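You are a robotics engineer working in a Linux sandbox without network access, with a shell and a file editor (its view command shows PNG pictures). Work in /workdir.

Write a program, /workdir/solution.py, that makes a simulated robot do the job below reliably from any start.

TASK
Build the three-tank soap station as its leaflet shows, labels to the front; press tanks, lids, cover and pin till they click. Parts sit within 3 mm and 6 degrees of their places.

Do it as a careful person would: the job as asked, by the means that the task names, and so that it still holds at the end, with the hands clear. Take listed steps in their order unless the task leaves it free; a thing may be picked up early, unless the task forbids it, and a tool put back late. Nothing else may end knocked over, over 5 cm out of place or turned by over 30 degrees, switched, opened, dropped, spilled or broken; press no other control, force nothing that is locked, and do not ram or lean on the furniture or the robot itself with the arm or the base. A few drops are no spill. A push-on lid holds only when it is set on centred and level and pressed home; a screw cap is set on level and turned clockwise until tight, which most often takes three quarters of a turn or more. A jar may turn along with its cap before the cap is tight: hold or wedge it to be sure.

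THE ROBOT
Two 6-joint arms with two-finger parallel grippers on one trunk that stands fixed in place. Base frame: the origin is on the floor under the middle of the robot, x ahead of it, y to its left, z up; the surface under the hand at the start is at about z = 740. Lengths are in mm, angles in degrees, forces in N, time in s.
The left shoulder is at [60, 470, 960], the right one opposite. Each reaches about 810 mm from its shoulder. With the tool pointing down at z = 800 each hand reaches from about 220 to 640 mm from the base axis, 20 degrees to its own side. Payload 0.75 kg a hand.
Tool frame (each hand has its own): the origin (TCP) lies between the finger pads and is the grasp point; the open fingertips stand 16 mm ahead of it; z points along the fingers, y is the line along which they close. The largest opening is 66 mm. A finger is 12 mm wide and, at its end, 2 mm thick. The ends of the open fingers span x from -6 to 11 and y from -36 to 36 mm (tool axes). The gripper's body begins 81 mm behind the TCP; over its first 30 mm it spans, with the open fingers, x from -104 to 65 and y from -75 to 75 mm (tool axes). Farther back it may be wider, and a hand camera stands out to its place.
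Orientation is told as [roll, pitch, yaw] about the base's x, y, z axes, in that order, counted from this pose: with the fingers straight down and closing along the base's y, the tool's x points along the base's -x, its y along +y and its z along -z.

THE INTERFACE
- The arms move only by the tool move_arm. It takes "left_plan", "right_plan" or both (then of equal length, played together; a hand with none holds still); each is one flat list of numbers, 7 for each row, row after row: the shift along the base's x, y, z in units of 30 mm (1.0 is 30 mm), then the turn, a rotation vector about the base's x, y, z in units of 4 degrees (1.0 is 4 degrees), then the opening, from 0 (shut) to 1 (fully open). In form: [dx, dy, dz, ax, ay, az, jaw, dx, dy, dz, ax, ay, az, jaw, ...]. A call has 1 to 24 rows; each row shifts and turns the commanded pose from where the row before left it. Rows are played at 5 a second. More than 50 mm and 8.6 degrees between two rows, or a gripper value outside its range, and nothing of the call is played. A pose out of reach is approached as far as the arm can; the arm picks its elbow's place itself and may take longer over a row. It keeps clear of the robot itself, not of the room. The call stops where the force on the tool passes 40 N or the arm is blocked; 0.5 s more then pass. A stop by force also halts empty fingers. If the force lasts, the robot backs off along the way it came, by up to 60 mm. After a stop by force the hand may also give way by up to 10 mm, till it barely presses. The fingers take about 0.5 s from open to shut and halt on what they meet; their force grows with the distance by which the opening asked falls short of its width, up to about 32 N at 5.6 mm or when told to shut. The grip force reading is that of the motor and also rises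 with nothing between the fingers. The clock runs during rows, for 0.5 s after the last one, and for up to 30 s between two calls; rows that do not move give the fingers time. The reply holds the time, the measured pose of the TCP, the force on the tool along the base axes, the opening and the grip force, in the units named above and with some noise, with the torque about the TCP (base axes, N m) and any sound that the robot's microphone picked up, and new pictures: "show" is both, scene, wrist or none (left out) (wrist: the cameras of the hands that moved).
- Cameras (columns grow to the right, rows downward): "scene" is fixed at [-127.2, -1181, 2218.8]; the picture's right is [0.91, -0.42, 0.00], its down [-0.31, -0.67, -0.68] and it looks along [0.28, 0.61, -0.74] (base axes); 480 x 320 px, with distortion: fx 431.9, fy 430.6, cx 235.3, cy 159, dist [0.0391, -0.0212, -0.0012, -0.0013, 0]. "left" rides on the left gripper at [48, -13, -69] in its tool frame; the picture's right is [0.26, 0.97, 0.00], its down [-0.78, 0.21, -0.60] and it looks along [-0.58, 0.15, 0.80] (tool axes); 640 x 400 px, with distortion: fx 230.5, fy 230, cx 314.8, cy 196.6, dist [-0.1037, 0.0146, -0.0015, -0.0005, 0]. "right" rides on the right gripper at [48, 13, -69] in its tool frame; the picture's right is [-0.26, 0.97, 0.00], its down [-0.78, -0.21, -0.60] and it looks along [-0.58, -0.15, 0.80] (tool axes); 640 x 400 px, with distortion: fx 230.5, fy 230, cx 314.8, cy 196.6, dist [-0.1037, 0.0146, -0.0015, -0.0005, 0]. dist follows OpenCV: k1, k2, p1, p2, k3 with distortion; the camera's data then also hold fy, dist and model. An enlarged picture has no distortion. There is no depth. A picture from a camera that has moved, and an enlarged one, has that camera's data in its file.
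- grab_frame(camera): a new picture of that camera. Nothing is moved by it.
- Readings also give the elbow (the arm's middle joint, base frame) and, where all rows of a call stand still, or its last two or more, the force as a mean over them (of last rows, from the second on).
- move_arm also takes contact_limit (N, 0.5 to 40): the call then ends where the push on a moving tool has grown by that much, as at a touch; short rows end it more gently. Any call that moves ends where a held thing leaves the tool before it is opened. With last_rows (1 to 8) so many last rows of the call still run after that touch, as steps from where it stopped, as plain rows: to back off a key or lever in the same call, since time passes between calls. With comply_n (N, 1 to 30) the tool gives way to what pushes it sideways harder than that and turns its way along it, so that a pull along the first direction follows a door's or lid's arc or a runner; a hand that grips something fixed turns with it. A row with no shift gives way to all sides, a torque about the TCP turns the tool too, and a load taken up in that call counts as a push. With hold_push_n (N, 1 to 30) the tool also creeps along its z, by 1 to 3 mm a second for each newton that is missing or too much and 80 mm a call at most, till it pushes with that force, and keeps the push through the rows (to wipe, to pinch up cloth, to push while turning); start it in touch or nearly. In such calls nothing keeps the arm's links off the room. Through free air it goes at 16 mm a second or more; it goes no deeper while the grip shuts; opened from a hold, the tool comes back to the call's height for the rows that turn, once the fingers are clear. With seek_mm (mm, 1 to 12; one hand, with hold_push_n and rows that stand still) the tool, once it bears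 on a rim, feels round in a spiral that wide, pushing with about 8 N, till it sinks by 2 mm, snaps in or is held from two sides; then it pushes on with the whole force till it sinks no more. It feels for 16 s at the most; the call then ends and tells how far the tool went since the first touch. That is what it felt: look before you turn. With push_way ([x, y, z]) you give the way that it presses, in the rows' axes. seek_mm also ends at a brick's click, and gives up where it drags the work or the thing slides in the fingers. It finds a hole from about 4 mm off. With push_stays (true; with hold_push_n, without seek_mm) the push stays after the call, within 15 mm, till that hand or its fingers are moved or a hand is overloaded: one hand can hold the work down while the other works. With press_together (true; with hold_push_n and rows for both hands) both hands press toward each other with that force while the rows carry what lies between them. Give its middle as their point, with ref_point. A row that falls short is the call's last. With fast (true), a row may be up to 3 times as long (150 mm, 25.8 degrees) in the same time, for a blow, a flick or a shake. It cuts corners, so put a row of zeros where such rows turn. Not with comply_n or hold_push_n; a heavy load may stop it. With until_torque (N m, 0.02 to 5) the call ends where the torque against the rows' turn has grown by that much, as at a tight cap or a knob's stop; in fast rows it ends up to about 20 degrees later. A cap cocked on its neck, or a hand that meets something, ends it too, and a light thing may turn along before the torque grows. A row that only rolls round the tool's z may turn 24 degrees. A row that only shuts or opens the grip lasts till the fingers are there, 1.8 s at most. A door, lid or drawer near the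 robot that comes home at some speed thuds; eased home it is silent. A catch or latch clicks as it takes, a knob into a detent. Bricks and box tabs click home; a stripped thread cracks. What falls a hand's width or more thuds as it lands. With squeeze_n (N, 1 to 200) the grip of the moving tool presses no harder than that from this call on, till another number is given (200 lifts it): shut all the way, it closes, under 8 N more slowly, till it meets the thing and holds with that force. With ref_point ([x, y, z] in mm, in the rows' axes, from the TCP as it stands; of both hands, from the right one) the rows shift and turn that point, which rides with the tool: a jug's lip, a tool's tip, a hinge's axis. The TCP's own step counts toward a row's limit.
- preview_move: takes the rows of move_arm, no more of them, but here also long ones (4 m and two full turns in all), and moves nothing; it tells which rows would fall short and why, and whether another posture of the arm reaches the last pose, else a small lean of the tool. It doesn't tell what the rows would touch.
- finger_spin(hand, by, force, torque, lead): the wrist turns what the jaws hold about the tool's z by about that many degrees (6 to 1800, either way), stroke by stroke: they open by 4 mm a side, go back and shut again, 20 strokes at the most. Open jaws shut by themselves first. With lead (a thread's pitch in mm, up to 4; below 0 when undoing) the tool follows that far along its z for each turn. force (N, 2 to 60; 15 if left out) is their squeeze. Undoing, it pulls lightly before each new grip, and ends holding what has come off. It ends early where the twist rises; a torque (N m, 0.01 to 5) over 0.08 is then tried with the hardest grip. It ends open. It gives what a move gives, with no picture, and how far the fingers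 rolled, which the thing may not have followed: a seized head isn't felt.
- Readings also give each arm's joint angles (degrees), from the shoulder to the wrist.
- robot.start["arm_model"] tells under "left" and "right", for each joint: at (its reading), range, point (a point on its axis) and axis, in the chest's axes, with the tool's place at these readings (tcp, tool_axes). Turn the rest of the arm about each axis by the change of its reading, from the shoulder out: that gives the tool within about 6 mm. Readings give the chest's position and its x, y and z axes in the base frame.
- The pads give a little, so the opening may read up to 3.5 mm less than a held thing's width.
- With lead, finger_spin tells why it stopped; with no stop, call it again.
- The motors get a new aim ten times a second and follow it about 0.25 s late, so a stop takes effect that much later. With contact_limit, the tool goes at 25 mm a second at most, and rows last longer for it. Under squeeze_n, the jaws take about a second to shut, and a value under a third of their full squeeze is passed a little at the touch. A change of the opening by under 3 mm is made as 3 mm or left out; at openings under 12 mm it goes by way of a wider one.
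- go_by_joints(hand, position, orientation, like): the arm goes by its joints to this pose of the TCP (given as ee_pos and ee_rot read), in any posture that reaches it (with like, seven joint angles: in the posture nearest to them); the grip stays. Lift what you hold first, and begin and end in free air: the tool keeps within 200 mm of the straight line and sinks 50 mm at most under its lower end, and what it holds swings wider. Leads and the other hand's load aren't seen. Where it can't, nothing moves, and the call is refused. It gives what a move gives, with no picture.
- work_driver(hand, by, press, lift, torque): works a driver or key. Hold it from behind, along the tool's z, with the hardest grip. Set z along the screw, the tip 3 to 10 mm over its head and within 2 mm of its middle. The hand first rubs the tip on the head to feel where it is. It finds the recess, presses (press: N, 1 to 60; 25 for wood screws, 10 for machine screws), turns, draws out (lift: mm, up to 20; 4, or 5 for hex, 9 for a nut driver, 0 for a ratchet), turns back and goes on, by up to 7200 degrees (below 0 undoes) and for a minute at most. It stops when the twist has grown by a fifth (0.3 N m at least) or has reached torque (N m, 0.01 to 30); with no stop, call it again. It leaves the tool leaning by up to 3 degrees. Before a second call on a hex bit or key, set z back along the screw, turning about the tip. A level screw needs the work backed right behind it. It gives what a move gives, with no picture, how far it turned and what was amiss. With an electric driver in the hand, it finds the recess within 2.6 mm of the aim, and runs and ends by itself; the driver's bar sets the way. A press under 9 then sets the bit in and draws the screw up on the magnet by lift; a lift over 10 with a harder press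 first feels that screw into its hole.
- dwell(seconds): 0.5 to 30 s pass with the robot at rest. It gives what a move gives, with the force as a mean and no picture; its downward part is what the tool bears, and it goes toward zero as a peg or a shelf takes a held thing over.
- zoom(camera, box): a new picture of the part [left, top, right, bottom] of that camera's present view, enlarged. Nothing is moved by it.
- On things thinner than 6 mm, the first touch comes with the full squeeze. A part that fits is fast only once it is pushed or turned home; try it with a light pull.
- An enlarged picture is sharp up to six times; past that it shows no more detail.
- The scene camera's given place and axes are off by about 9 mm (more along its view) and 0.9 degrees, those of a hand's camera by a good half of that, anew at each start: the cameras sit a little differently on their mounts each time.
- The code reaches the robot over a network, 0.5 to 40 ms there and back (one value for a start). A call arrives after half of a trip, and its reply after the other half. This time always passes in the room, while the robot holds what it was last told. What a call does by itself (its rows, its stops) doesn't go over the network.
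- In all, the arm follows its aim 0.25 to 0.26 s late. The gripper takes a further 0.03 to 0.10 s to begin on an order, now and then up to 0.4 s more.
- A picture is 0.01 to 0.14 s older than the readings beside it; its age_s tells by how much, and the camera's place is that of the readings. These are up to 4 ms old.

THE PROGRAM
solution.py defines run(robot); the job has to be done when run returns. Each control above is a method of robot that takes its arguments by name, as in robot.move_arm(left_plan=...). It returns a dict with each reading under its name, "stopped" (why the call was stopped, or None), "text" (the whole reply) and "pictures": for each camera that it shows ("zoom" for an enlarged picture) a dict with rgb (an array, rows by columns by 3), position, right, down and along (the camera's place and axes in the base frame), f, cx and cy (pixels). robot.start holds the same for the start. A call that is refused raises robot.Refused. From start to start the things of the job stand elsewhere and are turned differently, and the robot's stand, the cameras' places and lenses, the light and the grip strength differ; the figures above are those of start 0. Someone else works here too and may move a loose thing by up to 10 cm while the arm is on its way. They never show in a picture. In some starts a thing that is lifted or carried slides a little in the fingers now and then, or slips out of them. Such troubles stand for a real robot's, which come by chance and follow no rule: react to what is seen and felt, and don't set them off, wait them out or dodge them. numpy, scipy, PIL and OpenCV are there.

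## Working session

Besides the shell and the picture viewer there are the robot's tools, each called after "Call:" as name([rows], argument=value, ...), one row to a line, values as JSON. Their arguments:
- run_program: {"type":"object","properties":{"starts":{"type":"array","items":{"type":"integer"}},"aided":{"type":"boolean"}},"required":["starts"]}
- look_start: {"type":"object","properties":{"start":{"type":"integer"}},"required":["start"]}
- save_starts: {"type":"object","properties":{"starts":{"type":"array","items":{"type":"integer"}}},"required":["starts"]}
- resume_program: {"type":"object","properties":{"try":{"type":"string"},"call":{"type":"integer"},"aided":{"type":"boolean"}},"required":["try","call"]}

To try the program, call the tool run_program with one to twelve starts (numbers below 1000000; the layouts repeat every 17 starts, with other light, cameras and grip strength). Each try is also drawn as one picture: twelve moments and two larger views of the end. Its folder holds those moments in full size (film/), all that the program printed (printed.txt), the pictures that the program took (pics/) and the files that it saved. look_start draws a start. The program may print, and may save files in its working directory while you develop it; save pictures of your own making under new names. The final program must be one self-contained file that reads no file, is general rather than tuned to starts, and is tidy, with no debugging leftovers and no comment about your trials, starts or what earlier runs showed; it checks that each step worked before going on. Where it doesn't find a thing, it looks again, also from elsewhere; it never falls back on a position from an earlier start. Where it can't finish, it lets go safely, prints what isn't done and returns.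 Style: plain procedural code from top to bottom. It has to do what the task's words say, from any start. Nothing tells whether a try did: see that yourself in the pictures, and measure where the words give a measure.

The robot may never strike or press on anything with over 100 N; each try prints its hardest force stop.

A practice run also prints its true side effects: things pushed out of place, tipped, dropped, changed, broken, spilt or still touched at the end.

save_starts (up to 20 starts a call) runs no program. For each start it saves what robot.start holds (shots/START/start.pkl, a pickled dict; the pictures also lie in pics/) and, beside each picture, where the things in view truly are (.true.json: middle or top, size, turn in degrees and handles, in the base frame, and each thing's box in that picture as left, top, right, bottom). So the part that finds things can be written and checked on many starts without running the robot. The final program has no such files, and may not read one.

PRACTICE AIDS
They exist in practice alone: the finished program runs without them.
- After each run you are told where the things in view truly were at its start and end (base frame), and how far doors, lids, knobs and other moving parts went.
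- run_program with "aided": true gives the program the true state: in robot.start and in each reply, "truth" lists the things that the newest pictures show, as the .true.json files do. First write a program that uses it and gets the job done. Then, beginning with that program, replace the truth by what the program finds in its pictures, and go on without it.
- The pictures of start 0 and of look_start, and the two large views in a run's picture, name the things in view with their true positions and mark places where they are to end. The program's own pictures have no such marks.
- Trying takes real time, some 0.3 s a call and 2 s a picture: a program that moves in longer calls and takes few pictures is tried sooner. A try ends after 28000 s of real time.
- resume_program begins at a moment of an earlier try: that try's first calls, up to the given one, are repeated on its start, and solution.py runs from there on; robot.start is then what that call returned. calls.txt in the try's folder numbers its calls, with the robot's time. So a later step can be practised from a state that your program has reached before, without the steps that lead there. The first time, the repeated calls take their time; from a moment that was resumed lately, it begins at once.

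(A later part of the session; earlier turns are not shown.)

```bash
cd /workdir; cat dev/dbg.py dev/t_work.py dev/lib.py dev/lg.sh dev/build.py dev/ed.py dev/t_plan.py
```

```text
LOG=open('log.txt','w'); CALLS=[0]
def note(*a): print(CALLS[0],*[np.round(x,2) if isinstance(x,(float,list)) and not (isinstance(x,list) and (not x or isinstance(x[0],(str,tuple)))) else x for x in a],file=LOG,flush=True)
def pack(views): return [Record(jpg=cv2.imencode('.png',v.rgb)[1],K=v.K,hand=v.arm.hand,joints=v.joints,size=v.size,width=v.arm.width) for v in views]
class Counted:
    def __init__(s,r): s.r=r; s.start=r.start; s.Refused=r.Refused
    def __getattr__(s,n):
        def f(**k):
            CALLS[0]+=1; r=getattr(s.r,n)(**k)
            if n in('zoom','grab_frame'): TRUTH[0]=r.get('truth')
            return r
        return f
def checkpoint(cell,tag):
    st=dict(calls=CALLS[0],arms=[{k:v for k,v in vars(a).items() if k!='held'} for a in cell.arms],marks={k:m.T for k,m in cell.marks.items()},cov=cell.cov,parts=[{k:v for k,v in vars(p).items() if k not in('kind','shape')} for p in cell.parts])
    pickle.dump(st,open('ck_%04d.pkl'%CALLS[0],'wb')); note('CHECKPOINT',tag)
def restore(robot,path):
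    st=pickle.load(open(path,'rb')); CALLS[0]=st['calls']
    cell=Record(robot=robot,arms=[Record(**{'held':None,'way_back':[],**a}) for a in st['arms']],marks={k:Record(shape=STAND if k=='stand' else BOARD,outline=STAND if k=='stand' else BOARD,T=T) for k,T in st['marks'].items()},cov=st['cov'],parts=make_parts(),heard='')
    for p,d in zip(cell.parts,st['parts']): vars(p).update(d)
    for p in cell.parts:
        if p.fitted and 'done' not in st['parts'][0]: p.done=True; p.T=cell.marks['stand'].T@nearest_seat(p,inv(cell.marks['stand'].T)@p.T)
    for p,q in zip(cell.parts,make_parts()): p.seat=q.seat
    outline_station(cell)
    return cell
TRUTH=[None]
def note_truth(cell,part,T):
    th=TRUTH[0]
    if not th: return
    c=apply(T,part.shape.centre); name='pump unit' if part.kind is PUMP else part.name
    m=[t for t in th if t['name']==name]
    if not m: return
    t=min(m,key=lambda t:np.linalg.norm(c-t['centre']))
    s=[t for t in th if t['name']=='tank stand']
    if s: TRUTH.append(np.array(s[0]['centre'])-[0,0,100])
    off=cell.marks['stand'].T[:3,3]-TRUTH[-1] if len(TRUTH)>1 else 0
    yaw=np.arctan2(T[1,1],T[0,1])/DEG-180
    note('  truth',part.name,c-t['centre']-off,'tilt',round(tilt_of(T),1),t['tilt'],'yaw',round((yaw-t['yaw']+90)%180-90,1),'off',off)
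import traceback,time
_run,_wake=run,wake
def run(robot):
    global wake,find_kit
    robot=Counted(robot); box=[]
    if RESUME:
        wake=lambda r:box.append(restore(r,RESUME)) or box[0]; find_kit=lambda cell:None
    else: wake=lambda r:box.append(_wake(r)) or box[0]
    try: _run(robot)
    except Exception as e:
        print('END',e); note(traceback.format_exc())
    checkpoint(box[0],'end'); print('calls',CALLS[0],'cpu',round(time.process_time()),'t',box[0].reply['time_s'])
import glob,pickle,sys,os,json,time
for _f in sorted(glob.glob('/workdir/src/*.py')): exec(compile(open(_f).read(),_f,'exec'),globals())
sys.path.insert(0,'/workdir/dev')
from mont import mont
np.set_printoptions(precision=2,suppress=True,linewidth=170)
def load(f): return pickle.load(open(f,'rb'))
def draw(view,items,scale=1,others=(),gamma=1):
    im=cv2.resize(view.rgb[:,:,::-1],None,fx=scale,fy=scale,interpolation=cv2.INTER_CUBIC).copy()
    if gamma!=1: im=(255*(im/255.)**gamma).astype(np.uint8)
    for shape,T in items:
        e=visible_edges(shape,T,view,others)
        for p,o in zip(e.pixels,e.outer):
            cv2.circle(im,tuple(np.round(((p+.5)*scale-.5)*16).astype(int)),16,(255,0,255) if o else (255,255,0),-1,cv2.LINE_AA,4)
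    return im
def fit_model(fn,P,free,obs,spacing=2,reaches=(12,8,5,4,3),colour=None,prior=None,verbose=True):
    """obs: list of dict(T=pose, views=[...], others=[], prior=6x6, colour); refines P[free] and the poses."""
    P=dict(P); P0=dict(P)
    for o in obs: o.setdefault('T0',o['T'])
    for reach in reaches:
        shape=make_shape(fn(Record(**P)),spacing)
        D=[]
        for k in free:
            Q=dict(P); Q[k]+=.01
            c=(np.vstack([p.points for p in fn(Record(**Q))])-shape.corners)/.01
            s=shape.source; D.append(c[s[:,0].astype(int)]*(1-s[:,2:])+c[s[:,1].astype(int)]*s[:,2:])
        D=np.array(D).reshape(len(free),len(shape.points),3); dp=np.zeros(len(free)); n=len(free)
        sets=[]
        for i,o in enumerate(obs):
            for v in o['views']:
                off=getattr(v,'off',np.eye(4))
                e=visible_edges(shape,o['T']@off,v,o.get('others',()))
                if len(e.index)>3:
                    e.offsets,e.merits=edge_candidates(e,reach+1,o.get('colour',colour)); sets.append((i,e,off))
        for sigma in np.array([.6,.45,.3,.25,.25])*reach:
            N=n+6*len(obs); H=np.zeros((N,N)); g=np.zeros(N); tot=np.zeros((len(obs),2))
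            for i,e,off in sets:
                T=obs[i]['T']; w=apply(T@off,e.points+np.einsum('k,kni->ni',dp,D[:,e.index]))
                miss,wt=match_edges(e,w,sigma); Jp=pixel_slopes(e,w,T[:3,3])
                J=np.c_[np.einsum('kni,ni->nk',D[:,e.index],Jp[:,:3]@(T@off)[:3,:3]),Jp]; ix=np.r_[np.arange(n),n+6*i+np.arange(6)]
                H[np.ix_(ix,ix)]+=J.T@(J*wt[:,None]); g[ix]+=J.T@(wt*miss); tot[i]+=wt.sum(),len(wt)
            for i,o in enumerate(obs):
                pr=o.get('prior',information(10,10,10,5,5,5)); ix=n+6*i+np.arange(6)
                H[np.ix_(ix,ix)]+=pr; g[ix]+=pr@step_between(o['T'],o['T0'])
            H[np.arange(n),np.arange(n)]+=.5; g[:n]+=.5*(np.array([P0[k]-P[k] for k in free])-dp)
            x=np.linalg.solve(H,g); dp+=x[:n]
            for i,o in enumerate(obs): o['T']=stepped(o['T'],x[n+6*i:][:6])
        for k,d in zip(free,dp): P[k]+=d
    sd=np.sqrt(np.diag(np.linalg.inv(H)))
    if verbose: print(', '.join('%s=%.2f%s'%(k,P[k],'?' if s>.3 else '') for k,s in zip(free,sd))); print('scores',tot[:,0]/np.maximum(tot[:,1],1))
    return P,make_shape(fn(Record(**P)),spacing)
def note(*a): print(*a)
def note_truth(*a): pass
def unpack(run):
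    arms,marks,S,truths,data=load(run+'/data.pkl'); A={a.hand:a for a in arms}; out=[]
    for name,t,vs in data:
        out.append((name,t,[Record(rgb=cv2.imdecode(v.jpg,1),K=v.K,size=v.size,arm=A[v.hand],joints=v.joints,cast=getattr(A[v.hand],'cast',{'left':(.05,-.1),'right':(.01,-.13)}[v.hand]),T=camera_pose(A[v.hand],v.joints),cache={}) for v in vs]))
    return marks,S,truths,out
def truths_of(s):
    th={}
    for c in ['scene','left','right']:
        for t in json.load(open(f'/workdir/shots/{s}/pics/000_{c}.true.json'))['things']: th[(t['name'],tuple(t['centre']))]=t
    return list(th.values())
def truth_pose(kind,t):
    r=min(kind.rests,key=lambda r:abs(tilt_of(r)-t['tilt'])) if t['tilt']>45 else np.eye(4)
    R=turn(EZ,t['yaw']+90)@r[:3,:3]
    T=pose(np.array(t['centre'])-R@kind.shape.centre,R); low=apply(T,kind.shape.corners)[:,2].min()
    return shifted(T,[0,0,(t['foot_top_z'][0] if t['tilt']<45 or kind is PLATE else 750 if t['centre'][2]>752 else 740)-low])
def fake_cell(s):
    st=load(f'/workdir/shots/{s}/start.pkl'); th=truths_of(s); S=pose(np.array([t for t in th if t['name']=='tank stand'][0]['centre'])-[0,0,100])
    cell=Record(arms=[make_arm(st,h) for h in('left','right')],marks=dict(stand=Record(shape=STAND,T=S),board=Record(shape=BOARD,T=S)),parts=make_parts())
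    for a in cell.arms: a.joints=a.parked
    for p in cell.parts:
        c=[t for t in th if t['name']==('pump unit' if p.kind is PUMP else p.name)]
        if c: th.remove(c[0]); p.T=truth_pose(p.kind,c[0])
    return cell
def unpack_views(A,vs):
    return [Record(rgb=cv2.imdecode(v.jpg,1),K=v.K,size=v.size,arm=A[v.hand],joints=v.joints,cast=A[v.hand].cast,fingers=finger_blockers(inv(stepped(A[v.hand].camera,A[v.hand].error[12:])),v.width),T=camera_pose(A[v.hand],v.joints),cache={}) for v in vs]
def survey_cell(run):
    arms,marks,cov,vs=load(run+'/data.pkl')
    cell=Record(arms=arms,marks={k:Record(shape=STAND if k=='stand' else BOARD,outline=STAND if k=='stand' else BOARD,T=T) for k,T in marks.items()},cov=cov,parts=make_parts())
    return cell,unpack_views({a.hand:a for a in arms},vs)
def ck_cell(path):
    st=load(path)
    cell=Record(arms=[Record(**{'held':None,**a}) for a in st['arms']],marks={k:Record(shape=STAND if k=='stand' else BOARD,outline=STAND if k=='stand' else BOARD,T=T) for k,T in st['marks'].items()},cov=st['cov'],parts=make_parts(),heard='')
    for p,d in zip(cell.parts,st['parts']): vars(p).update(d)
    return cell
def pic_view(cell,f,hand=None,width=None):
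    j=json.load(open(f[:-4]+'.json')); j['rgb']=cv2.imread(f)[:,:,::-1].copy()
    best=None
    for a in cell.arms:
        if hand and a.hand!=hand: continue
        T=shifted(camera_of(j)@inv(a.camera),-a.shoulder); a.joints=backward(T)
        if width is not None: a.width=width
        return arm_view(a,j)
def ck_views(ck):
    """the pictures taken from the posture in which a checkpoint was made"""
    cell=ck_cell(ck); out=[]
    for a in cell.arms:
        q=a.joints.copy(); C=pose(a.shoulder)@forward(q)[0]@a.camera
        for f in sorted(glob.glob(os.path.dirname(ck)+'/pics/*.json')):
            j=json.load(open(f))
            if 'position' in j and np.linalg.norm(np.array(j['position'])-C[:3,3])<1.0 and np.abs(a.joints-a.parked).max()>10: out.append(pic_view(cell,f[:-5]+'.png',a.hand))
    return cell,out
def pic_of(run,call):
    fs=[f for f in sorted(glob.glob(run+'/pics/*.png'),key=lambda f:int(os.path.basename(f).split('_')[0])) if not os.path.basename(f).startswith('000')]
    pc=[int(l.split()[0]) for l in open(run+'/calls.txt') if l.split()[-1] in('zoom','grab_frame')]
    return dict(zip(pc[-len(fs):],fs))[call]
def show(run,calls,cols=3,w=640,h=400,gamma=.7):
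    ims=[]
    for c in calls:
        im=(255*(cv2.imread(pic_of(run,c))/255.)**gamma).astype(np.uint8); cv2.putText(im,str(c),(5,25),0,.8,(0,0,255),2); ims.append(im)
    mont(ims,'/workdir/dev/m.png',cols,w,h)
#!/bin/bash
# usage: lg.sh run from to
grep -v "   drive\|   lag\| board \| stand \(left\|right\)" /workdir/runs/$1/log.txt | awk -v a=${2:-39} -v b=${3:-99999} '$1>a && $1<=b' | sed 's/np.float64//g; s/  */ /g; s/\[ /[/g' | cut -c1-${4:-170}
import glob,sys
src=''.join(open(f).read() for f in sorted(glob.glob('/workdir/src/*.py')))
if len(sys.argv)>1: src+='\n\nimport pickle\nRESUME=None;LAST=99\nnp.set_printoptions(precision=1,suppress=True,linewidth=170)\n'+'\n'.join(f if '=' in f else open(f).read() for f in sys.argv[1:])
open('/workdir/solution.py','w').write(src); compile(src,'s','exec'); print(len(src.splitlines()),'lines')
def sub(f,a,b):
    f='/workdir/src/'+f; s=open(f).read(); assert a in s,(f,a); open(f,'w').write(s.replace(a,b))
def func(f,name,text):
    import re
    f='/workdir/src/'+f; s=open(f).read(); a=s.index('def '+name+'('); m=re.search(r'\n\n\n',s[a:]); b=a+m.start() if m else len(s.rstrip('\n'))
    open(f,'w').write(s[:a]+text.strip('\n')+s[b:] if text else s[:a-3]+s[b:])
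exec(open('/workdir/dev/lib.py').read())
def d(m):
    T=m.end@m.grip; return '%s%d/%d'%(m.arm.hand[0].upper(),m.width,np.arccos(np.clip(-T[2,2],-1,1))/DEG+.5)
for s in map(int,sys.argv[1:]):
    cell=fake_cell(s); out=[]; t0=time.time()
    for kind in (PAN,PUMP,PLATE,TANK,LID,COVER,PIN):
      while todo:=[p for p in cell.parts if p.kind is kind and not p.done and p.T is not None]:
        p=min(todo,key=lambda p:p.failures)
        t=time.time(); m=plan_moves(cell,p)
        if m is None:
            p.failures+=1
            if p.failures==1: continue
            c=plan_clearing(cell,p)
            if c and p.failures<6: c[0].T=c[1].end; out.append('[clear %s %s]'%(c[0].name,d(c[1]))); continue
            n=plan_nudge(cell,p)
            if n and p.failures<6: p.T=shifted(p.T,n[2]-4*unit(n[2])); out.append('[nudge %s %s tilt %d %.0fs]'%(n[0].hand,n[2].round(),180-tilt_of(n[1]),time.time()-t)); continue
        out.append(p.name.split()[-1]+p.name[0]*(kind in(TANK,LID,PLATE))+('*' if tilt_of(p.T)>45 else '')+':'+('NONE' if m is None else '>'.join(map(d,m)))+('(%.0fs)'%(time.time()-t) if time.time()-t>12 else ''))
        p.T=seat_of(cell,p); p.done=p.fitted=True
    print(s,' '.join(out),'%.0fs'%(time.time()-t0),flush=True)
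```

```bash
cd /workdir; cat runs/024_start1/printed.txt; wc -l runs/024_start1/log.txt; dev/lg.sh 024_start1 60 99999 150 | grep -n "TROUBLE\|CHECKPOINT\|plan\|find stand" | head -90
```

```text
the blue push plate does not lie as it did
something has been moved
something has been moved
the stand is not seen where it was
the stand is not seen where it was
the stand is not seen where it was
the stand is not seen where it was
the stand is not seen where it was
the stand is not seen where it was
the right arm is held up
the right arm is held up
the right arm is held up
The soap station is built.
calls 1268 cpu 207 t 1965.1
1987 runs/024_start1/log.txt
13:80 plan drip pan [('right', (29.0), 170, 0)]
30:121 CHECKPOINT lotion pump
32:131 plan lotion pump [('left', (16.0), 140, 0)]
54:172 CHECKPOINT soap pump
56:179 plan soap pump [('left', (16.0), 120, 0)]
78:219 CHECKPOINT gel pump
80:226 plan gel pump [('right', (16.0), 140, 0)]
103:269 CHECKPOINT orange push plate
105:278 plan orange push plate [('left', (44.0), 130, 0)]
125:319 CHECKPOINT green push plate
127:326 plan green push plate [('right', (44.0), 150, 0)]
145:368 CHECKPOINT blue push plate
147:378 plan blue push plate [('left', (44.0), 170, 0), ('right', (44.0), 160, 0)]
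149:383 TROUBLE the blue push plate does not lie as it did
150:383 CHECKPOINT blue push plate
152:390 plan blue push plate [('left', (44.0), 170, 0), ('right', (44.0), 160, 0)]
164:413 plan blue push plate [('right', (44.0), 160, 0)]
204:496 CHECKPOINT lotion tank
206:503 plan lotion tank [('right', (46.0), 150, 0)]
228:546 CHECKPOINT soap tank
230:552 plan soap tank [('right', (2.3), 150, 0)]
232:556 TROUBLE something has been moved
233:556 CHECKPOINT gel tank
236:573 plan gel tank [('right', (46.0), 150, 0)]
268:626 CHECKPOINT soap tank
269:626 plan soap tank [('right', (46.0), 140, 0)]
292:674 CHECKPOINT lotion lid
294:682 plan lotion lid [('right', (46.0), 150, 0)]
296:686 TROUBLE something has been moved
297:686 CHECKPOINT soap lid
300:703 plan soap lid [('right', (46.0), 140, 0)]
330:760 CHECKPOINT gel lid
332:768 plan gel lid [('right', (46.0), 160, 0)]
362:826 CHECKPOINT lotion lid
364:833 plan lotion lid [('right', (46.0), 150, 0)]
394:888 CHECKPOINT top cover
396:895 plan top cover [('right', (50.0), 140, 0)]
408:921 find stand 0.47 0.47 1906 [1.3 -1.3 -0.7 -0.1 -0. -0.2]
413:930 TROUBLE the stand is not seen where it was
418:943 CHECKPOINT top cover
420:951 plan top cover [('right', (20.0), 140, 0)]
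432:978 find stand 0.47 0.47 1902 [0.9 -1. -0.4 -0.2 0. -0.3]
437:988 TROUBLE the stand is not seen where it was
442:1002 CHECKPOINT top cover
444:1010 plan top cover [('right', (20.0), 140, 0)]
458:1045 find stand 0.46 0.46 1902 [1.1 -0.7 -0.4 -0.2 -0. -0.3]
463:1055 TROUBLE the stand is not seen where it was
468:1071 CHECKPOINT top cover
470:1079 plan top cover [('right', (20.0), 110, 0)]
500:1144 CHECKPOINT lock pin
502:1150 plan lock pin [('right', (26.0), 140, 0)]
505:1159 TROUBLE the right arm is held up
506:1160 CHECKPOINT lock pin
508:1168 plan lock pin [('right', (26.0), 140, 0)]
511:1180 TROUBLE the right arm is held up
512:1181 CHECKPOINT lock pin
515:1193 plan lock pin [('right', (26.0), 140, 0)]
518:1202 TROUBLE the right arm is held up
519:1203 CHECKPOINT lock pin
523:1216 plan lock pin [('right', (26.0), 130, 0)]
544:1251 CHECKPOINT drip pan
547:1255 CHECKPOINT orange push plate
550:1258 CHECKPOINT green push plate
553:1262 CHECKPOINT blue push plate
556:1268 CHECKPOINT end
```

```bash
cd /workdir; awk '$1>=888 && $1<=1268' runs/024_start1/log.txt | grep -v "   drive\|   lag\| board " | sed 's/np.float64//g; s/  */ /g; s/\[ /[/g' | cut -c1-150 | awk '$1<=990 || $1>=1071'
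```

```text
888 stand right 0.54 2186 [0.3 -0.2 -0.4 -0.1 -0.1 0. ] [0.9 1. 0.5 0.1 0.1 0.3]
888 seat lotion lid 0.45 438 116 [-0.8 -0.1 0.5 0.5 -0.3 0.1] [0.8 0.2 -0.6]
888 truth lotion lid [-0.1 -0. -0.6] tilt 0.6 0 yaw 0.5 off [-5. 1.1 0. ]
888 CHECKPOINT top cover
895 inspect top cover 2 0.67 220 50 1
895 plan top cover [('right', (50.0), 140, 0)]
900 stand right 0.0 0 [0. 0. 0. 0. 0. 0.] [0.6 0.5 0.5 0.1 0.1 0.1]
901 take top cover 0.74 371 [-0.3 0.3 -0.5 0.1 0. -0.1]
901 truth top cover [0.4 -0.4 0.4] tilt 0.1 0 yaw 0.3 off [-5. 1.1 0. ]
903 at grip [0.4 -0.7 -0. 0.2 0.1 -0.2]
904 width 49.1 50.0
905 push 1.0 [0.5 0.8 0.7 0.4 -0.2 -0. ] [0.4 0.2 -2.3] 49.1
907 load top cover 0.65 275 [-1.5 -0.2 -0.2 0.2 0.2 -0.2] 0.71 [-2. -0.4 -0.2 0.6 -0. 0. ] 
907 truth top cover [0.1 -0.1 0.2] tilt 0.1 0 yaw 0.6 off [-5. 1.1 0. ]
912 stand right 0.48 369 [-0.5 -0.3 -0.3 -0.1 0. -0.2] [0.8 0.7 0.6 0.1 0.1 0.1]
912 load top cover 0.64 558 [-1.6 -0.3 -0.4 0.4 -0.1 -0.1] 0.66 [-1.9 -0.5 -0.4 0.7 -0.2 0.2] 
912 truth top cover [-0.5 0.3 0.6] tilt 0.8 1 yaw -0.1 off [-5. 1. 0.]
915 stand right 0.0 0 [0. 0. 0. 0. 0. 0.] [0.6 0.5 0.5 0.1 0.1 0.1]
915 load top cover 0.63 558 [-1.6 -0.3 -0. 0.3 0.3 -0.1] 0.65 [-1.8 -0.5 0. 0.7 0.2 0.2] 
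915 truth top cover [0.3 0.5 0.7] tilt 0.2 1 yaw 0.7 off [-5. 1. 0.]
921 find stand 0.47 0.47 1906 [1.3 -1.3 -0.7 -0.1 -0. -0.2]
921 stand left 0.51 1536 [-0.4 0.5 -0.5 -0. 0. 0.1] [2.1 2.1 0.5 0.1 0.1 0.7]
927 stand right 0.72 182 [-0.7 0.7 0. -0. -0. 0.2] [0.9 0.8 0.6 0.1 0.1 0.2]
927 load top cover 0.65 560 [-1.7 -0.3 -0.1 0.3 0.3 -0.1] 0.64 [-2.1 -0.8 -1.3 1. -1.1 0.7] 
927 truth top cover [-0. 0. 0.9] tilt 0.0 0 yaw 0.2 off [-4.3 0.4 0. ]
930 stand right 0.0 0 [0. 0. 0. 0. 0. 0.] [0.6 0.5 0.5 0.1 0.1 0.1]
930 load top cover 0.62 557 [-1.6 -0.3 0. 0.3 0.5 -0.1] 0.64 [-1.8 -0.4 0.1 0.7 0.5 0.2] 
930 truth top cover [0.1 0.8 0.3] tilt 0.1 0 yaw 0.3 off [-4.3 0.4 0. ]
930 TROUBLE the stand is not seen where it was
936 stand right 0.56 36 [-0.7 -0.8 -1.6 -0.1 -0.1 0. ] [0.9 0.6 0.7 0.1 0.1 0.1]
936 load top cover 0.54 280 [-1.2 -0.3 0. 0.1 0.2 -0.2] 0.52 [2.5 -0.4 3.4 0.3 0.2 -0.2] 
936 truth top cover [1.4 0.4 -0.3] tilt 23.8 24 yaw 0.4 off [-4.5 0.4 0. ]
939 push 1.0 [-0.3 0.1 -1.3 -0. 0.1 -0. ] [-2.4 -0.1 0.1] 49.1
939 put [0.4 -0. -0.2 0. -0.1 0. ]
943 CHECKPOINT top cover
951 inspect top cover 2 0.58 169 40 26
951 plan top cover [('right', (20.0), 140, 0)]
955 stand right 0.0 0 [0. 0. 0. 0. 0. 0.] [0.8 0.6 0.6 0.1 0.1 0.1]
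956 take top cover 0.59 457 [-0.1 0.2 0.6 -0. -0.2 0.1]
956 truth top cover [0.4 0.3 0.5] tilt 28.2 28 yaw 0.5 off [-4.5 0.5 0. ]
958 at grip [0. -0.4 -0.4 -0.2 -0.1 0.2]
959 width 19.1 20.0
960 push 1.0 [1.3 -0.7 2.8 0. -0.3 -0.3] [1. 1.2 -3. ] 19.1
962 load top cover 0.68 315 [-1.4 -0.2 -0.5 0.2 -0.2 0.2] 0.69 [-1.5 -0.3 -0.5 0.1 -0.1 0.2] 
962 truth top cover [0.7 0. 1.1] tilt 28.6 28 yaw 0.6 off [-4.5 0.5 0. ]
967 stand right 0.62 642 [-0.4 -0. 0.2 0. -0. 0. ] [0.7 0.7 0.6 0.1 0.1 0.1]
967 load top cover 0.7 622 [-1.3 -0.2 -0.5 0.1 -0.1 0.3] 0.7 [-1.3 -0.1 -0.5 0.1 -0.1 0.3] 
967 truth top cover [-0.4 -0.2 1.7] tilt 0.3 1 yaw 0.2 off [-4.6 0.5 0. ]
971 stand right 0.0 0 [0. 0. 0. 0. 0. 0.] [0.5 0.5 0.5 0.1 0.1 0.1]
971 load top cover 0.69 624 [-1.5 -0.2 -0.6 0.1 -0.3 0.3] 0.69 [-1.5 -0.2 -0.7 0.1 -0.2 0.3] 
971 truth top cover [-0.8 -0.2 1.8] tilt 0.1 0 yaw 0.8 off [-4.6 0.5 0. ]
978 find stand 0.47 0.47 1902 [0.9 -1. -0.4 -0.2 0. -0.3]
978 stand left 0.52 1610 [-0.2 0.4 -0.2 -0. 0. 0.1] [2.1 2.1 0.5 0.1 0.1 0.7]
985 stand right 0.68 573 [-0.9 0.6 -0. 0. -0. 0.2] [0.8 0.8 0.6 0.1 0.1 0.2]
985 load top cover 0.7 623 [-1.3 -0.2 -0.5 0.2 -0.1 0.3] 0.7 [-1.3 -0.2 -0.5 0.2 -0. 0.3] 
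985 truth top cover [-0.4 -0.5 1.7] tilt 0.2 0 yaw 0.2 off [-4.3 0.2 0. ]
988 stand right 0.0 0 [0. 0. 0. 0. 0. 0.] [0.5 0.5 0.5 0.1 0.1 0.1]
988 load top cover 0.71 625 [-1.5 -0.2 -0.7 0.2 -0.2 0.3] 0.71 [-1.5 -0.2 -0.7 0.2 -0.2 0.3] 
988 truth top cover [-0.8 -0.1 1.4] tilt 0.1 0 yaw 0.2 off [-4.3 0.2 0. ]
988 TROUBLE the stand is not seen where it was
1071 CHECKPOINT top cover
1079 inspect top cover 2 0.56 157 60 26
1079 plan top cover [('right', (20.0), 110, 0)]
1084 stand right 0.42 79 [-0.9 -0.7 -1.1 -0.1 0.1 -0.2] [0.7 0.7 0.6 0.1 0.1 0.1]
1085 take top cover 0.59 446 [0.4 0.8 1.2 0.8 -0.1 0.2]
1085 truth top cover [0.1 1.3 1.3] tilt 27.6 28 yaw 0.7 off [-4.8 -0.9 0. ]
1092 at grip [0.3 -0.8 0.3 -0.2 -0.2 -0.1]
1093 width 19.1 20.0
1094 push 1.0 [-0.1 0.3 2.2 0.1 -0.1 0.1] [2. 0.2 -1.2] 19.1
1096 load top cover 0.62 346 [-0.2 -0.3 -0.2 0.4 -0. 0.2] 0.62 [-0.2 -0.3 -0.2 0.4 0.2 0.1] 
1096 truth top cover [0.5 1.2 1.9] tilt 27.9 28 yaw 0.6 off [-4.8 -0.9 0. ]
1103 stand right 0.41 244 [0.5 0.1 0.9 -0. -0.1 0. ] [0.6 0.7 0.6 0.1 0.1 0.1]
1103 load top cover 0.56 667 [-0.2 -0.3 -0.2 0.3 0.4 0.1] 0.56 [-0.3 -0.3 -0.2 0.4 0.7 0.1] 
1103 truth top cover [-1.2 0.1 2.3] tilt 1.1 1 yaw 0.1 off [-4.8 -0.9 0. ]
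1108 stand right 0.57 624 [-0.5 -0. -0.2 0. -0.1 0. ] [0.5 0.5 0.5 0.1 0.1 0.1]
1108 load top cover 0.59 667 [-0.1 -0.3 -0.2 0.3 0.4 0.1] 0.59 [-0.2 -0.3 -0.2 0.3 0.6 0.1] 
1108 truth top cover [-0.6 -0.1 2.2] tilt 0.4 0 yaw -0.3 off [-4.8 -0.9 0. ]
1112 above [-0.5 0.5 0.1 -0.1 0. 0.2]
1113 push 1.5 [0.9 -1. -6.6 -0.7 0.3 0. ] [-2.1 -2.9 0.2] 19.1
1114 push 4.0 [0.7 -1.3 1.4 -0. -0.1 0. ] [-0.6 1.9 2.8] 19.1
1115 push 2.0 [0.7 -1.2 -2.5 -0.1 0.1 -0.2] [-0.6 2.4 2.2] 19.1
1116 push 5 [0.7 -1.2 -1.9 -0.1 0.1 -0.2] [-0.7 0.3 4.4] 19.1
1117 push 10 [0.7 -1.2 -1.8 -0.1 0.1 -0.2] [0.1 1.5 11.2] 19.1
1118 HEARD ['heard: snap'] None
1118 push 15 [0.9 -1.6 -1.3 -0.1 0. -0.1] [-1.9 -2.3 16.3] 19.1
1126 stand right 0.59 367 [-0.5 0.1 -0. -0. 0.1 0.1] [1.2 1.1 0.5 0.1 0.1 0.4]
1129 push 1.0 [0. 1. -1.5 0.3 -0. 0.2] [0. -0.1 1. ] 0.0
1130 push 5 [-0.3 0.9 -1.6 0.2 0.1 0.2] [0. -0.7 9.5] 0.0
1131 push 10 [-0.1 1. -1.9 0.3 0.1 -0. ] [-2.9 -3.8 8.6] 0.0
1132 push 15 [-0.5 1.1 -2. 0.3 0.2 -0. ] [-3.5 -3.9 18.5] 0.0
1133 push 20 [-0.4 1.2 -2. 0.3 0.1 -0. ] [-3.5 -3.9 18.5] 0.0
1134 push 24 [-0.6 1.1 -1.8 0.2 0.1 -0. ] [-0.5 -1.3 29.1] 0.0
1135 push 27 [-0.6 1.1 -2. 0.2 0.1 -0. ] [-0.6 -1.7 31.6] 0.0
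1136 push 30 [-0.7 1.1 -1.9 0.3 0.2 -0.1] [-1.3 -2.3 34.8] 0.0
1144 stand right 0.54 2541 [0.1 0.1 0.2 0. 0. 0.1] [0.9 1. 0.6 0.1 0.1 0.3]
1144 seat top cover 0.69 1066 477 [0.3 0.3 1.6 0.3 -1.4 0.2] [0.5 0.1 -0.4]
1144 truth top cover [0.3 0.4 1. ] tilt 1.4 0 yaw 0.5 off [-5. -0.5 0. ]
1144 CHECKPOINT lock pin
1150 inspect lock pin 2 0.35 36 -33 84
1150 plan lock pin [('right', (26.0), 140, 0)]
1154 stand right 0.0 0 [0. 0. 0. 0. 0. 0.] [0.9 0.8 0.7 0.1 0.1 0.1]
1155 take lock pin 0.36 130 [0.6 -0.3 0.4 0. -0. 0.3]
1155 truth lock pin [1. 1.3 0.1] tilt 83.6 82 yaw -0.6 off [-4.9 -0.6 0. ]
1159 TROUBLE the right arm is held up
1160 CHECKPOINT lock pin
1168 inspect lock pin 2 0.38 44 -21 85
1168 plan lock pin [('right', (26.0), 140, 0)]
1174 stand right 0.53 529 [-0.4 0.8 0.9 0. -0. 0. ] [0.8 0.7 0.7 0.1 0.1 0.2]
1175 take lock pin 0.27 104 [-0.7 -0.6 -0.3 0. -0. 0.1]
1175 truth lock pin [0.4 1.3 -0.5] tilt 84.7 83 yaw -1.1 off [-5. -0.2 0. ]
1180 TROUBLE the right arm is held up
1181 CHECKPOINT lock pin
1190 inspect lock pin 2 0.37 42 24 85
1193 inspect lock pin 3 0.26 34 -43 83
1193 plan lock pin [('right', (26.0), 140, 0)]
1197 stand right 0.0 0 [0. 0. 0. 0. 0. 0.] [0.7 0.6 0.6 0.1 0.1 0.1]
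1198 take lock pin 0.38 130 [0.8 -0.3 0.3 0. 0. 1.1]
1198 truth lock pin [1.7 1.4 -0.1] tilt 83.2 83 yaw -1.5 off [-4.9 -0.2 0. ]
1202 TROUBLE the right arm is held up
1203 CHECKPOINT lock pin
1210 inspect lock pin 2 0.31 29 -13 84
1213 inspect lock pin 3 0.24 25 -45 83
1216 inspect lock pin 4 0.28 55 -69 84
1216 plan lock pin [('right', (26.0), 130, 0)]
1220 stand right 0.0 0 [0. 0. 0. 0. 0. 0.] [0.7 0.6 0.6 0.1 0.1 0.1]
1221 take lock pin 0.33 133 [0.4 -0.4 0.4 -0. -0. 0.3]
1221 truth lock pin [1.4 0.6 -0.1] tilt 84.1 83 yaw -0.4 off [-4.9 -0.1 0. ]
1223 at grip [-0.4 -0.2 0.7 0.3 0.4 0.1]
1224 width 24.8 26.0
1225 push 1.0 [-1. -0. 1.7 0. 0.2 -0. ] [1.4 -0.4 -2.1] 24.8
1227 load lock pin 0.32 130 [0.1 -0.1 -0.2 0.1 -0. -0.1] 0.43 [-0. -0.2 -0.1 0.2 -2.4 -0.2] SLID
1227 truth lock pin [1.9 1.3 1. ] tilt 81.8 82 yaw 0.1 off [-4.9 -0.1 0. ]
1232 stand right 0.46 700 [0.7 1.6 2.8 0.2 -0.6 0.2] [0.8 0.9 0.8 0.1 0.1 0.1]
1232 load lock pin 0.34 262 [-0.1 -0.1 0.4 0. -0.2 -0. ] 0.38 [-1.1 -0.3 1.3 0.3 -3.4 -0.4] 
1232 truth lock pin [-0.8 0.6 -2. ] tilt 0.1 0 yaw -3.5 off [-5.3 -0.3 0. ]
1235 stand right 0.4 446 [0.1 0.6 -0. -0. -0.2 0.1] [0.5 0.5 0.5 0.1 0.1 0.1]
1235 load lock pin 0.38 260 [-0.1 -0. 0.5 0. -0.2 -0. ] 0.39 [-0.3 -0.1 0.9 0.1 -0.6 -0. ] 
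1235 truth lock pin [-0.1 0.6 -2. ] tilt 0.3 1 yaw -4.3 off [-5.3 -0.2 0. ]
1237 above [0.6 -0.2 -0.3 -0.2 -0.2 0.1]
1238 push 1.5 [-0.2 0.2 -2.9 0. 0.4 0.1] [-1.9 -1.6 2.7] 24.8
1239 push 2.0 [-0.1 0.2 -4.2 -0. 0.5 0. ] [-4. -4.5 4.7] 24.8
1240 push 5 [0. 0.2 -2.1 -0. 0.4 0.2] [2. 1.4 5.8] 24.8
1241 push 10 [-0.6 -0. -1.1 -0.3 0.1 0. ] [0.6 1.7 13.3] 24.8
1242 HEARD ['heard: snap'] None
1242 push 15 [-0.5 0. 2.5 0. -0.2 0.2] [1.4 0.1 15.9] 24.8
1251 stand right 0.49 1172 [-0.4 -0.5 0.3 -0.1 -0.1 -0.2] [1.1 1.2 0.5 0.1 0.1 0.4]
1251 seat lock pin 0.37 248 46 [0.1 -0.1 -1. -0. 0.2 0.4] [-0.6 -0.1 0.4]
1251 truth lock pin [-0.4 -0.2 -0.9] tilt 0.2 0 yaw -3.4 off [-6. -0.5 0. ]
1251 CHECKPOINT drip pan
1255 stand right 0.53 1399 [0.5 -0.7 -2. -0.1 0.2 -0.1] [0.6 0.6 0.5 0.1 0.1 0.1]
1255 seat drip pan 0.43 1199 229 [1.7 0. -2.2 -0.1 -0.4 0. ] [-0.5 -0.1 0.4]
1255 truth drip pan [1.5 0.9 -1.9] tilt 0.4 0 yaw 0.1 off [-5.2 -0.8 0. ]
1255 CHECKPOINT orange push plate
1258 stand right 0.51 1748 [0.5 -0.1 -0.6 -0.1 0. -0. ] [0.4 0.5 0.5 0.1 0.1 0.1]
1258 seat orange push plate 0.42 396 85 [1.4 -0.1 -0.6 -0.2 -3.7 0.3] [-0.4 -0.1 0.3]
1258 truth orange push plate [-0.4 -0.2 -0.3] tilt 3.7 4 yaw 0.4 off [-5. -0.7 0. ]
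1258 CHECKPOINT green push plate
1262 stand right 0.55 1622 [0.1 -0.1 -0.1 -0.1 -0. -0. ] [0.5 0.5 0.5 0.1 0.1 0.1]
1262 seat green push plate 0.39 396 75 [1.4 -0.5 -0.7 -0. -3.4 0.6] [-0.5 -0.1 0.4]
1262 truth green push plate [-0.5 0.4 -0.3] tilt 3.4 4 yaw 0.6 off [-5. -0.7 0. ]
1262 CHECKPOINT blue push plate
1266 stand right 0.49 1723 [0.6 -0.1 -0.4 0. 0. 0. ] [0.4 0.5 0.5 0.1 0.1 0.1]
1266 seat blue push plate 0.41 396 84 [1.3 -0.3 -0.5 -0.3 -3.8 0.2] [-0.3 -0.1 0.2]
1266 truth blue push plate [-0.3 -0.4 -0.3] tilt 3.8 4 yaw 0.3 off [-4.9 -0.6 0. ]
1268 CHECKPOINT end
```

```bash
cd /workdir; awk '$1>=1150 && $1<=1182' runs/024_start1/log.txt | grep  "   drive" | sed 's/np.float64//g; s/  */ /g; s/\[ /[/g' | cut -c1-170; sed -n 915,932p runs/024_start1/calls.txt
```

```text
1152 drive 4 [2.3 1.5 2.5] [4.7 -2.1 -3.7] [62 -11 53 59 -91 48] [39 -36 -28 12 37 -40] [35 119 43 20 11 24]
1153 drive 3 [0.8 0. 0.4] [3.7 -1.2 -4.4] [32 -3 34 33 -57 32] [-6 -1 -3 22 7 -45] [22 109 50 19 21 26]
1156 drive 3 [-0.4 0.2 -0.2] [1.4 -2.1 1.5] [32 32 6 42 -28 -27] [-9 19 -1 9 18 -38] [23 109 51 18 22 27]
1157 drive 4 [0.3 -1.3 1. ] [1.1 -11.3 14.3] [25 21 3 38 -19 -22] [-29 -17 -11 -47 25 50] [24 105 51 18 23 14]
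1158 drive 1 [0.4 -1.2 1.1] [-1.4 -16. 20.5] [3 2 1 5 -3 -5] [-30 -16 -8 -34 25 38] [25 107 51 20 24 22]
1160 drive 6 [-1.8 -3.7 0. ] [-1. 1.1 -3.6] [-49 -51 -10 -77 42 56] [-72 -19 16 -78 -2 -48] [25 107 51 20 24 22]
1162 drive 44 [-5.4 -2.3 -5. ] [-3.1 1. -1. ] [178 -417 124 -179 -198 25] [-31 10 96 -25 -36 -43] [9 104 54 9 24 30]
1163 drive 4 [-5.4 -0.8 -2.7] [0.8 -0.6 2.2] [25 63 -7 -25 10 -33] [-10 -5 73 -19 5 -3] [12 103 54 9 26 26]
1166 drive 9 [1.3 -0.1 1.3] [-3.2 1.3 1.5] [-261 328 -190 109 297 -46] [16 4 -50 -28 55 39] [13 103 50 9 26 26]
1167 drive 3 [0.1 -0.3 -0.4] [-2. 2. 3.] [-33 39 -18 16 30 -9] [1 -10 9 -1 -29 -39] [15 103 43 14 24 28]
1172 drive 67 [-0.8 0.3 -0.7] [-1.7 0.4 2.1] [66 -86 99 147 -148 1862] [-1 11 12 8 -6 -9] [15 103 43 14 25 27]
1173 drive 4 [1. -0.7 -1. ] [0.6 -0.3 1.5] [23 67 1 -30 8 -9] [-15 25 -11 24 -14 -30] [15 103 43 15 25 26]
1176 drive 3 [-0.5 -0.5 -0.2] [0.9 -0.7 1.9] [35 27 9 51 -23 -33] [-3 -3 0 -28 -8 32] [16 102 44 16 25 25]
1177 drive 4 [1.2 -0.8 2.2] [-2.9 -13.7 17.4] [26 24 3 44 -15 -30] [-16 -43 -16 -51 34 66] [16 102 44 26 23 26]
1178 drive 1 [1. -0.9 2.2] [-0.9 -13.3 18.6] [2 4 2 5 -3 -7] [-24 -42 -3 -28 31 25] [16 103 45 33 27 28]
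1179 drive 1 [1.1 -0.9 2.1] [-6.1 -12.8 22.3] [2 4 0 3 -3 -3] [-30 -38 -1 -17 33 28] [17 104 45 35 30 28]
1181 drive 6 [-0. 0.9 -0.1] [-2.1 2.3 -4. ] [-57 -50 -9 -91 40 54] [38 -11 -3 -14 -19 12] [17 104 45 35 30 28]
915 1379.0 s zoom
916 1380.5 s move_arm
917 1383.1 s move_arm
918 1387.5 s move_arm
919 1392.7 s move_arm
920 1394.0 s move_arm
921 1394.0 s grab_frame
922 1400.6 s move_arm
923 1401.3 s move_arm
924 1405.3 s move_arm
925 1406.6 s move_arm
926 1406.6 s grab_frame
927 1406.6 s zoom
928 1409.9 s move_arm
929 1410.0 s grab_frame
930 1410.0 s zoom
931 1411.5 s move_arm
932 1414.0 s move_arm
```

```bash
cd /workdir; cp -r src src_bak_024; cat runs/024_start*/log.txt | grep " inspect " | awk '{n=NF; name=$(n-5); print name, $(n-4), $(n-3), $(n-2), $(n-1), $n}' | sort -k1,1 -k3,3n | awk '{a[$1]=a[$1]" "$3"/"$4} END{for(k in a) print k, a[k]}' | cut -c1-700; echo; cat runs/024_start*/log.txt | grep " take " | sed 's/\[.*//' | awk '{n=NF; print $(n-2), $(n-1), $n}' | sort -k1,1 -k2,2n | awk '{a[$1]=a[$1]" "$2} END{for(k in a) print k, a[k]}'; for s in 3 4 6 16; do echo == $s; cat runs/024_start$s/printed.txt | uniq -c | head -30; done
```

```text
pan  0.05/62 0.06/21 0.08/76 0.08/91 0.09/177 0.1/94 0.1/226 0.11/45 0.11/146 0.13/150 0.13/175 0.15/166 0.17/107 0.17/125 0.17/128 0.18/192 0.19/119 0.19/171 0.2/131 0.2/205 0.34/232 0.38/272 0.41/276 0.44/296 0.44/305 0.49/361
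tank  0.44/506 0.46/597 0.49/512
lid  0.38/84 0.42/112 0.42/113 0.44/128 0.45/121
pump  0.0/0 0.0/0 0.0/0 0.36/40 0.39/49 0.39/50 0.45/88 0.52/97 0.56/155 0.57/107 0.57/145 0.58/143 0.6/142 0.6/174 0.61/160
plate  0.07/-46 0.08/-68 0.14/-32 0.15/-17 0.26/34 0.27/41 0.31/68 0.32/49 0.33/50 0.34/54 0.34/74 0.35/86 0.36/65 0.37/67 0.38/94 0.4/122 0.43/113 0.44/93 0.47/107 0.5/122
pin  0.24/25 0.26/34 0.28/55 0.31/29 0.35/36 0.37/42 0.38/44
cover  0.56/157 0.57/157 0.58/169 0.67/220

pan  0.14 0.18 0.44 0.5 0.51 0.54 0.57 0.58
tank  0.51 0.52 0.55
lid  0.59 0.83 0.83 0.85
pump  0.18 0.2 0.22 0.37 0.38 0.48 0.5 0.58 0.6 0.6 0.63 0.63 0.64
plate  0.0 0.03 0.18 0.42 0.46 0.47 0.48 0.53 0.54 0.56 0.76 0.76 0.82
pin  0.27 0.33 0.36 0.38
cover  0.57 0.59 0.59 0.74
== 3
      1 the lotion pump does not lie as it did
      1 the soap pump does not sit in its place
      1 the soap pump is not where it seemed to be
     10 the soap pump is not found
      1 the soap pump could not be fitted
      1 Not fitted: soap pump, orange push plate, green push plate, blue push plate, lotion tank, soap tank, gel tank, lotion lid, soap lid, gel lid, top cover, lock pin
      1 calls 1317 cpu 305 t 2719.2
== 4
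      2 the lotion pump does not lie as it did
      1 the orange push plate does not lie as it did
      1 the blue push plate does not lie as it did
      1 the orange push plate is not where it seemed to be
      1 the blue push plate is not where it seemed to be
      1 something has been moved
      5 no grip takes the blue push plate to its seat
      1 the blue push plate could not be fitted
      1 Not fitted: blue push plate, lotion tank, soap tank, gel tank, lotion lid, soap lid, gel lid, top cover, lock pin
      1 calls 691 cpu 302 t 1380.3
== 6
      1 the drip pan does not lie as it did
      5 no grip takes the drip pan to its seat
      1 the drip pan could not be fitted
      1 Not fitted: drip pan, lotion pump, soap pump, gel pump, orange push plate, green push plate, blue push plate, lotion tank, soap tank, gel tank, lotion lid, soap lid, gel lid, top cover, lock pin
      1 calls 186 cpu 90 t 404.7
== 16
      1 the drip pan does not lie as it did
      6 no grip takes the drip pan to its seat
      1 the drip pan could not be fitted
      1 Not fitted: drip pan, lotion pump, soap pump, gel pump, orange push plate, green push plate, blue push plate, lotion tank, soap tank, gel tank, lotion lid, soap lid, gel lid, top cover, lock pin
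      1 calls 126 cpu 89 t 312.7
```

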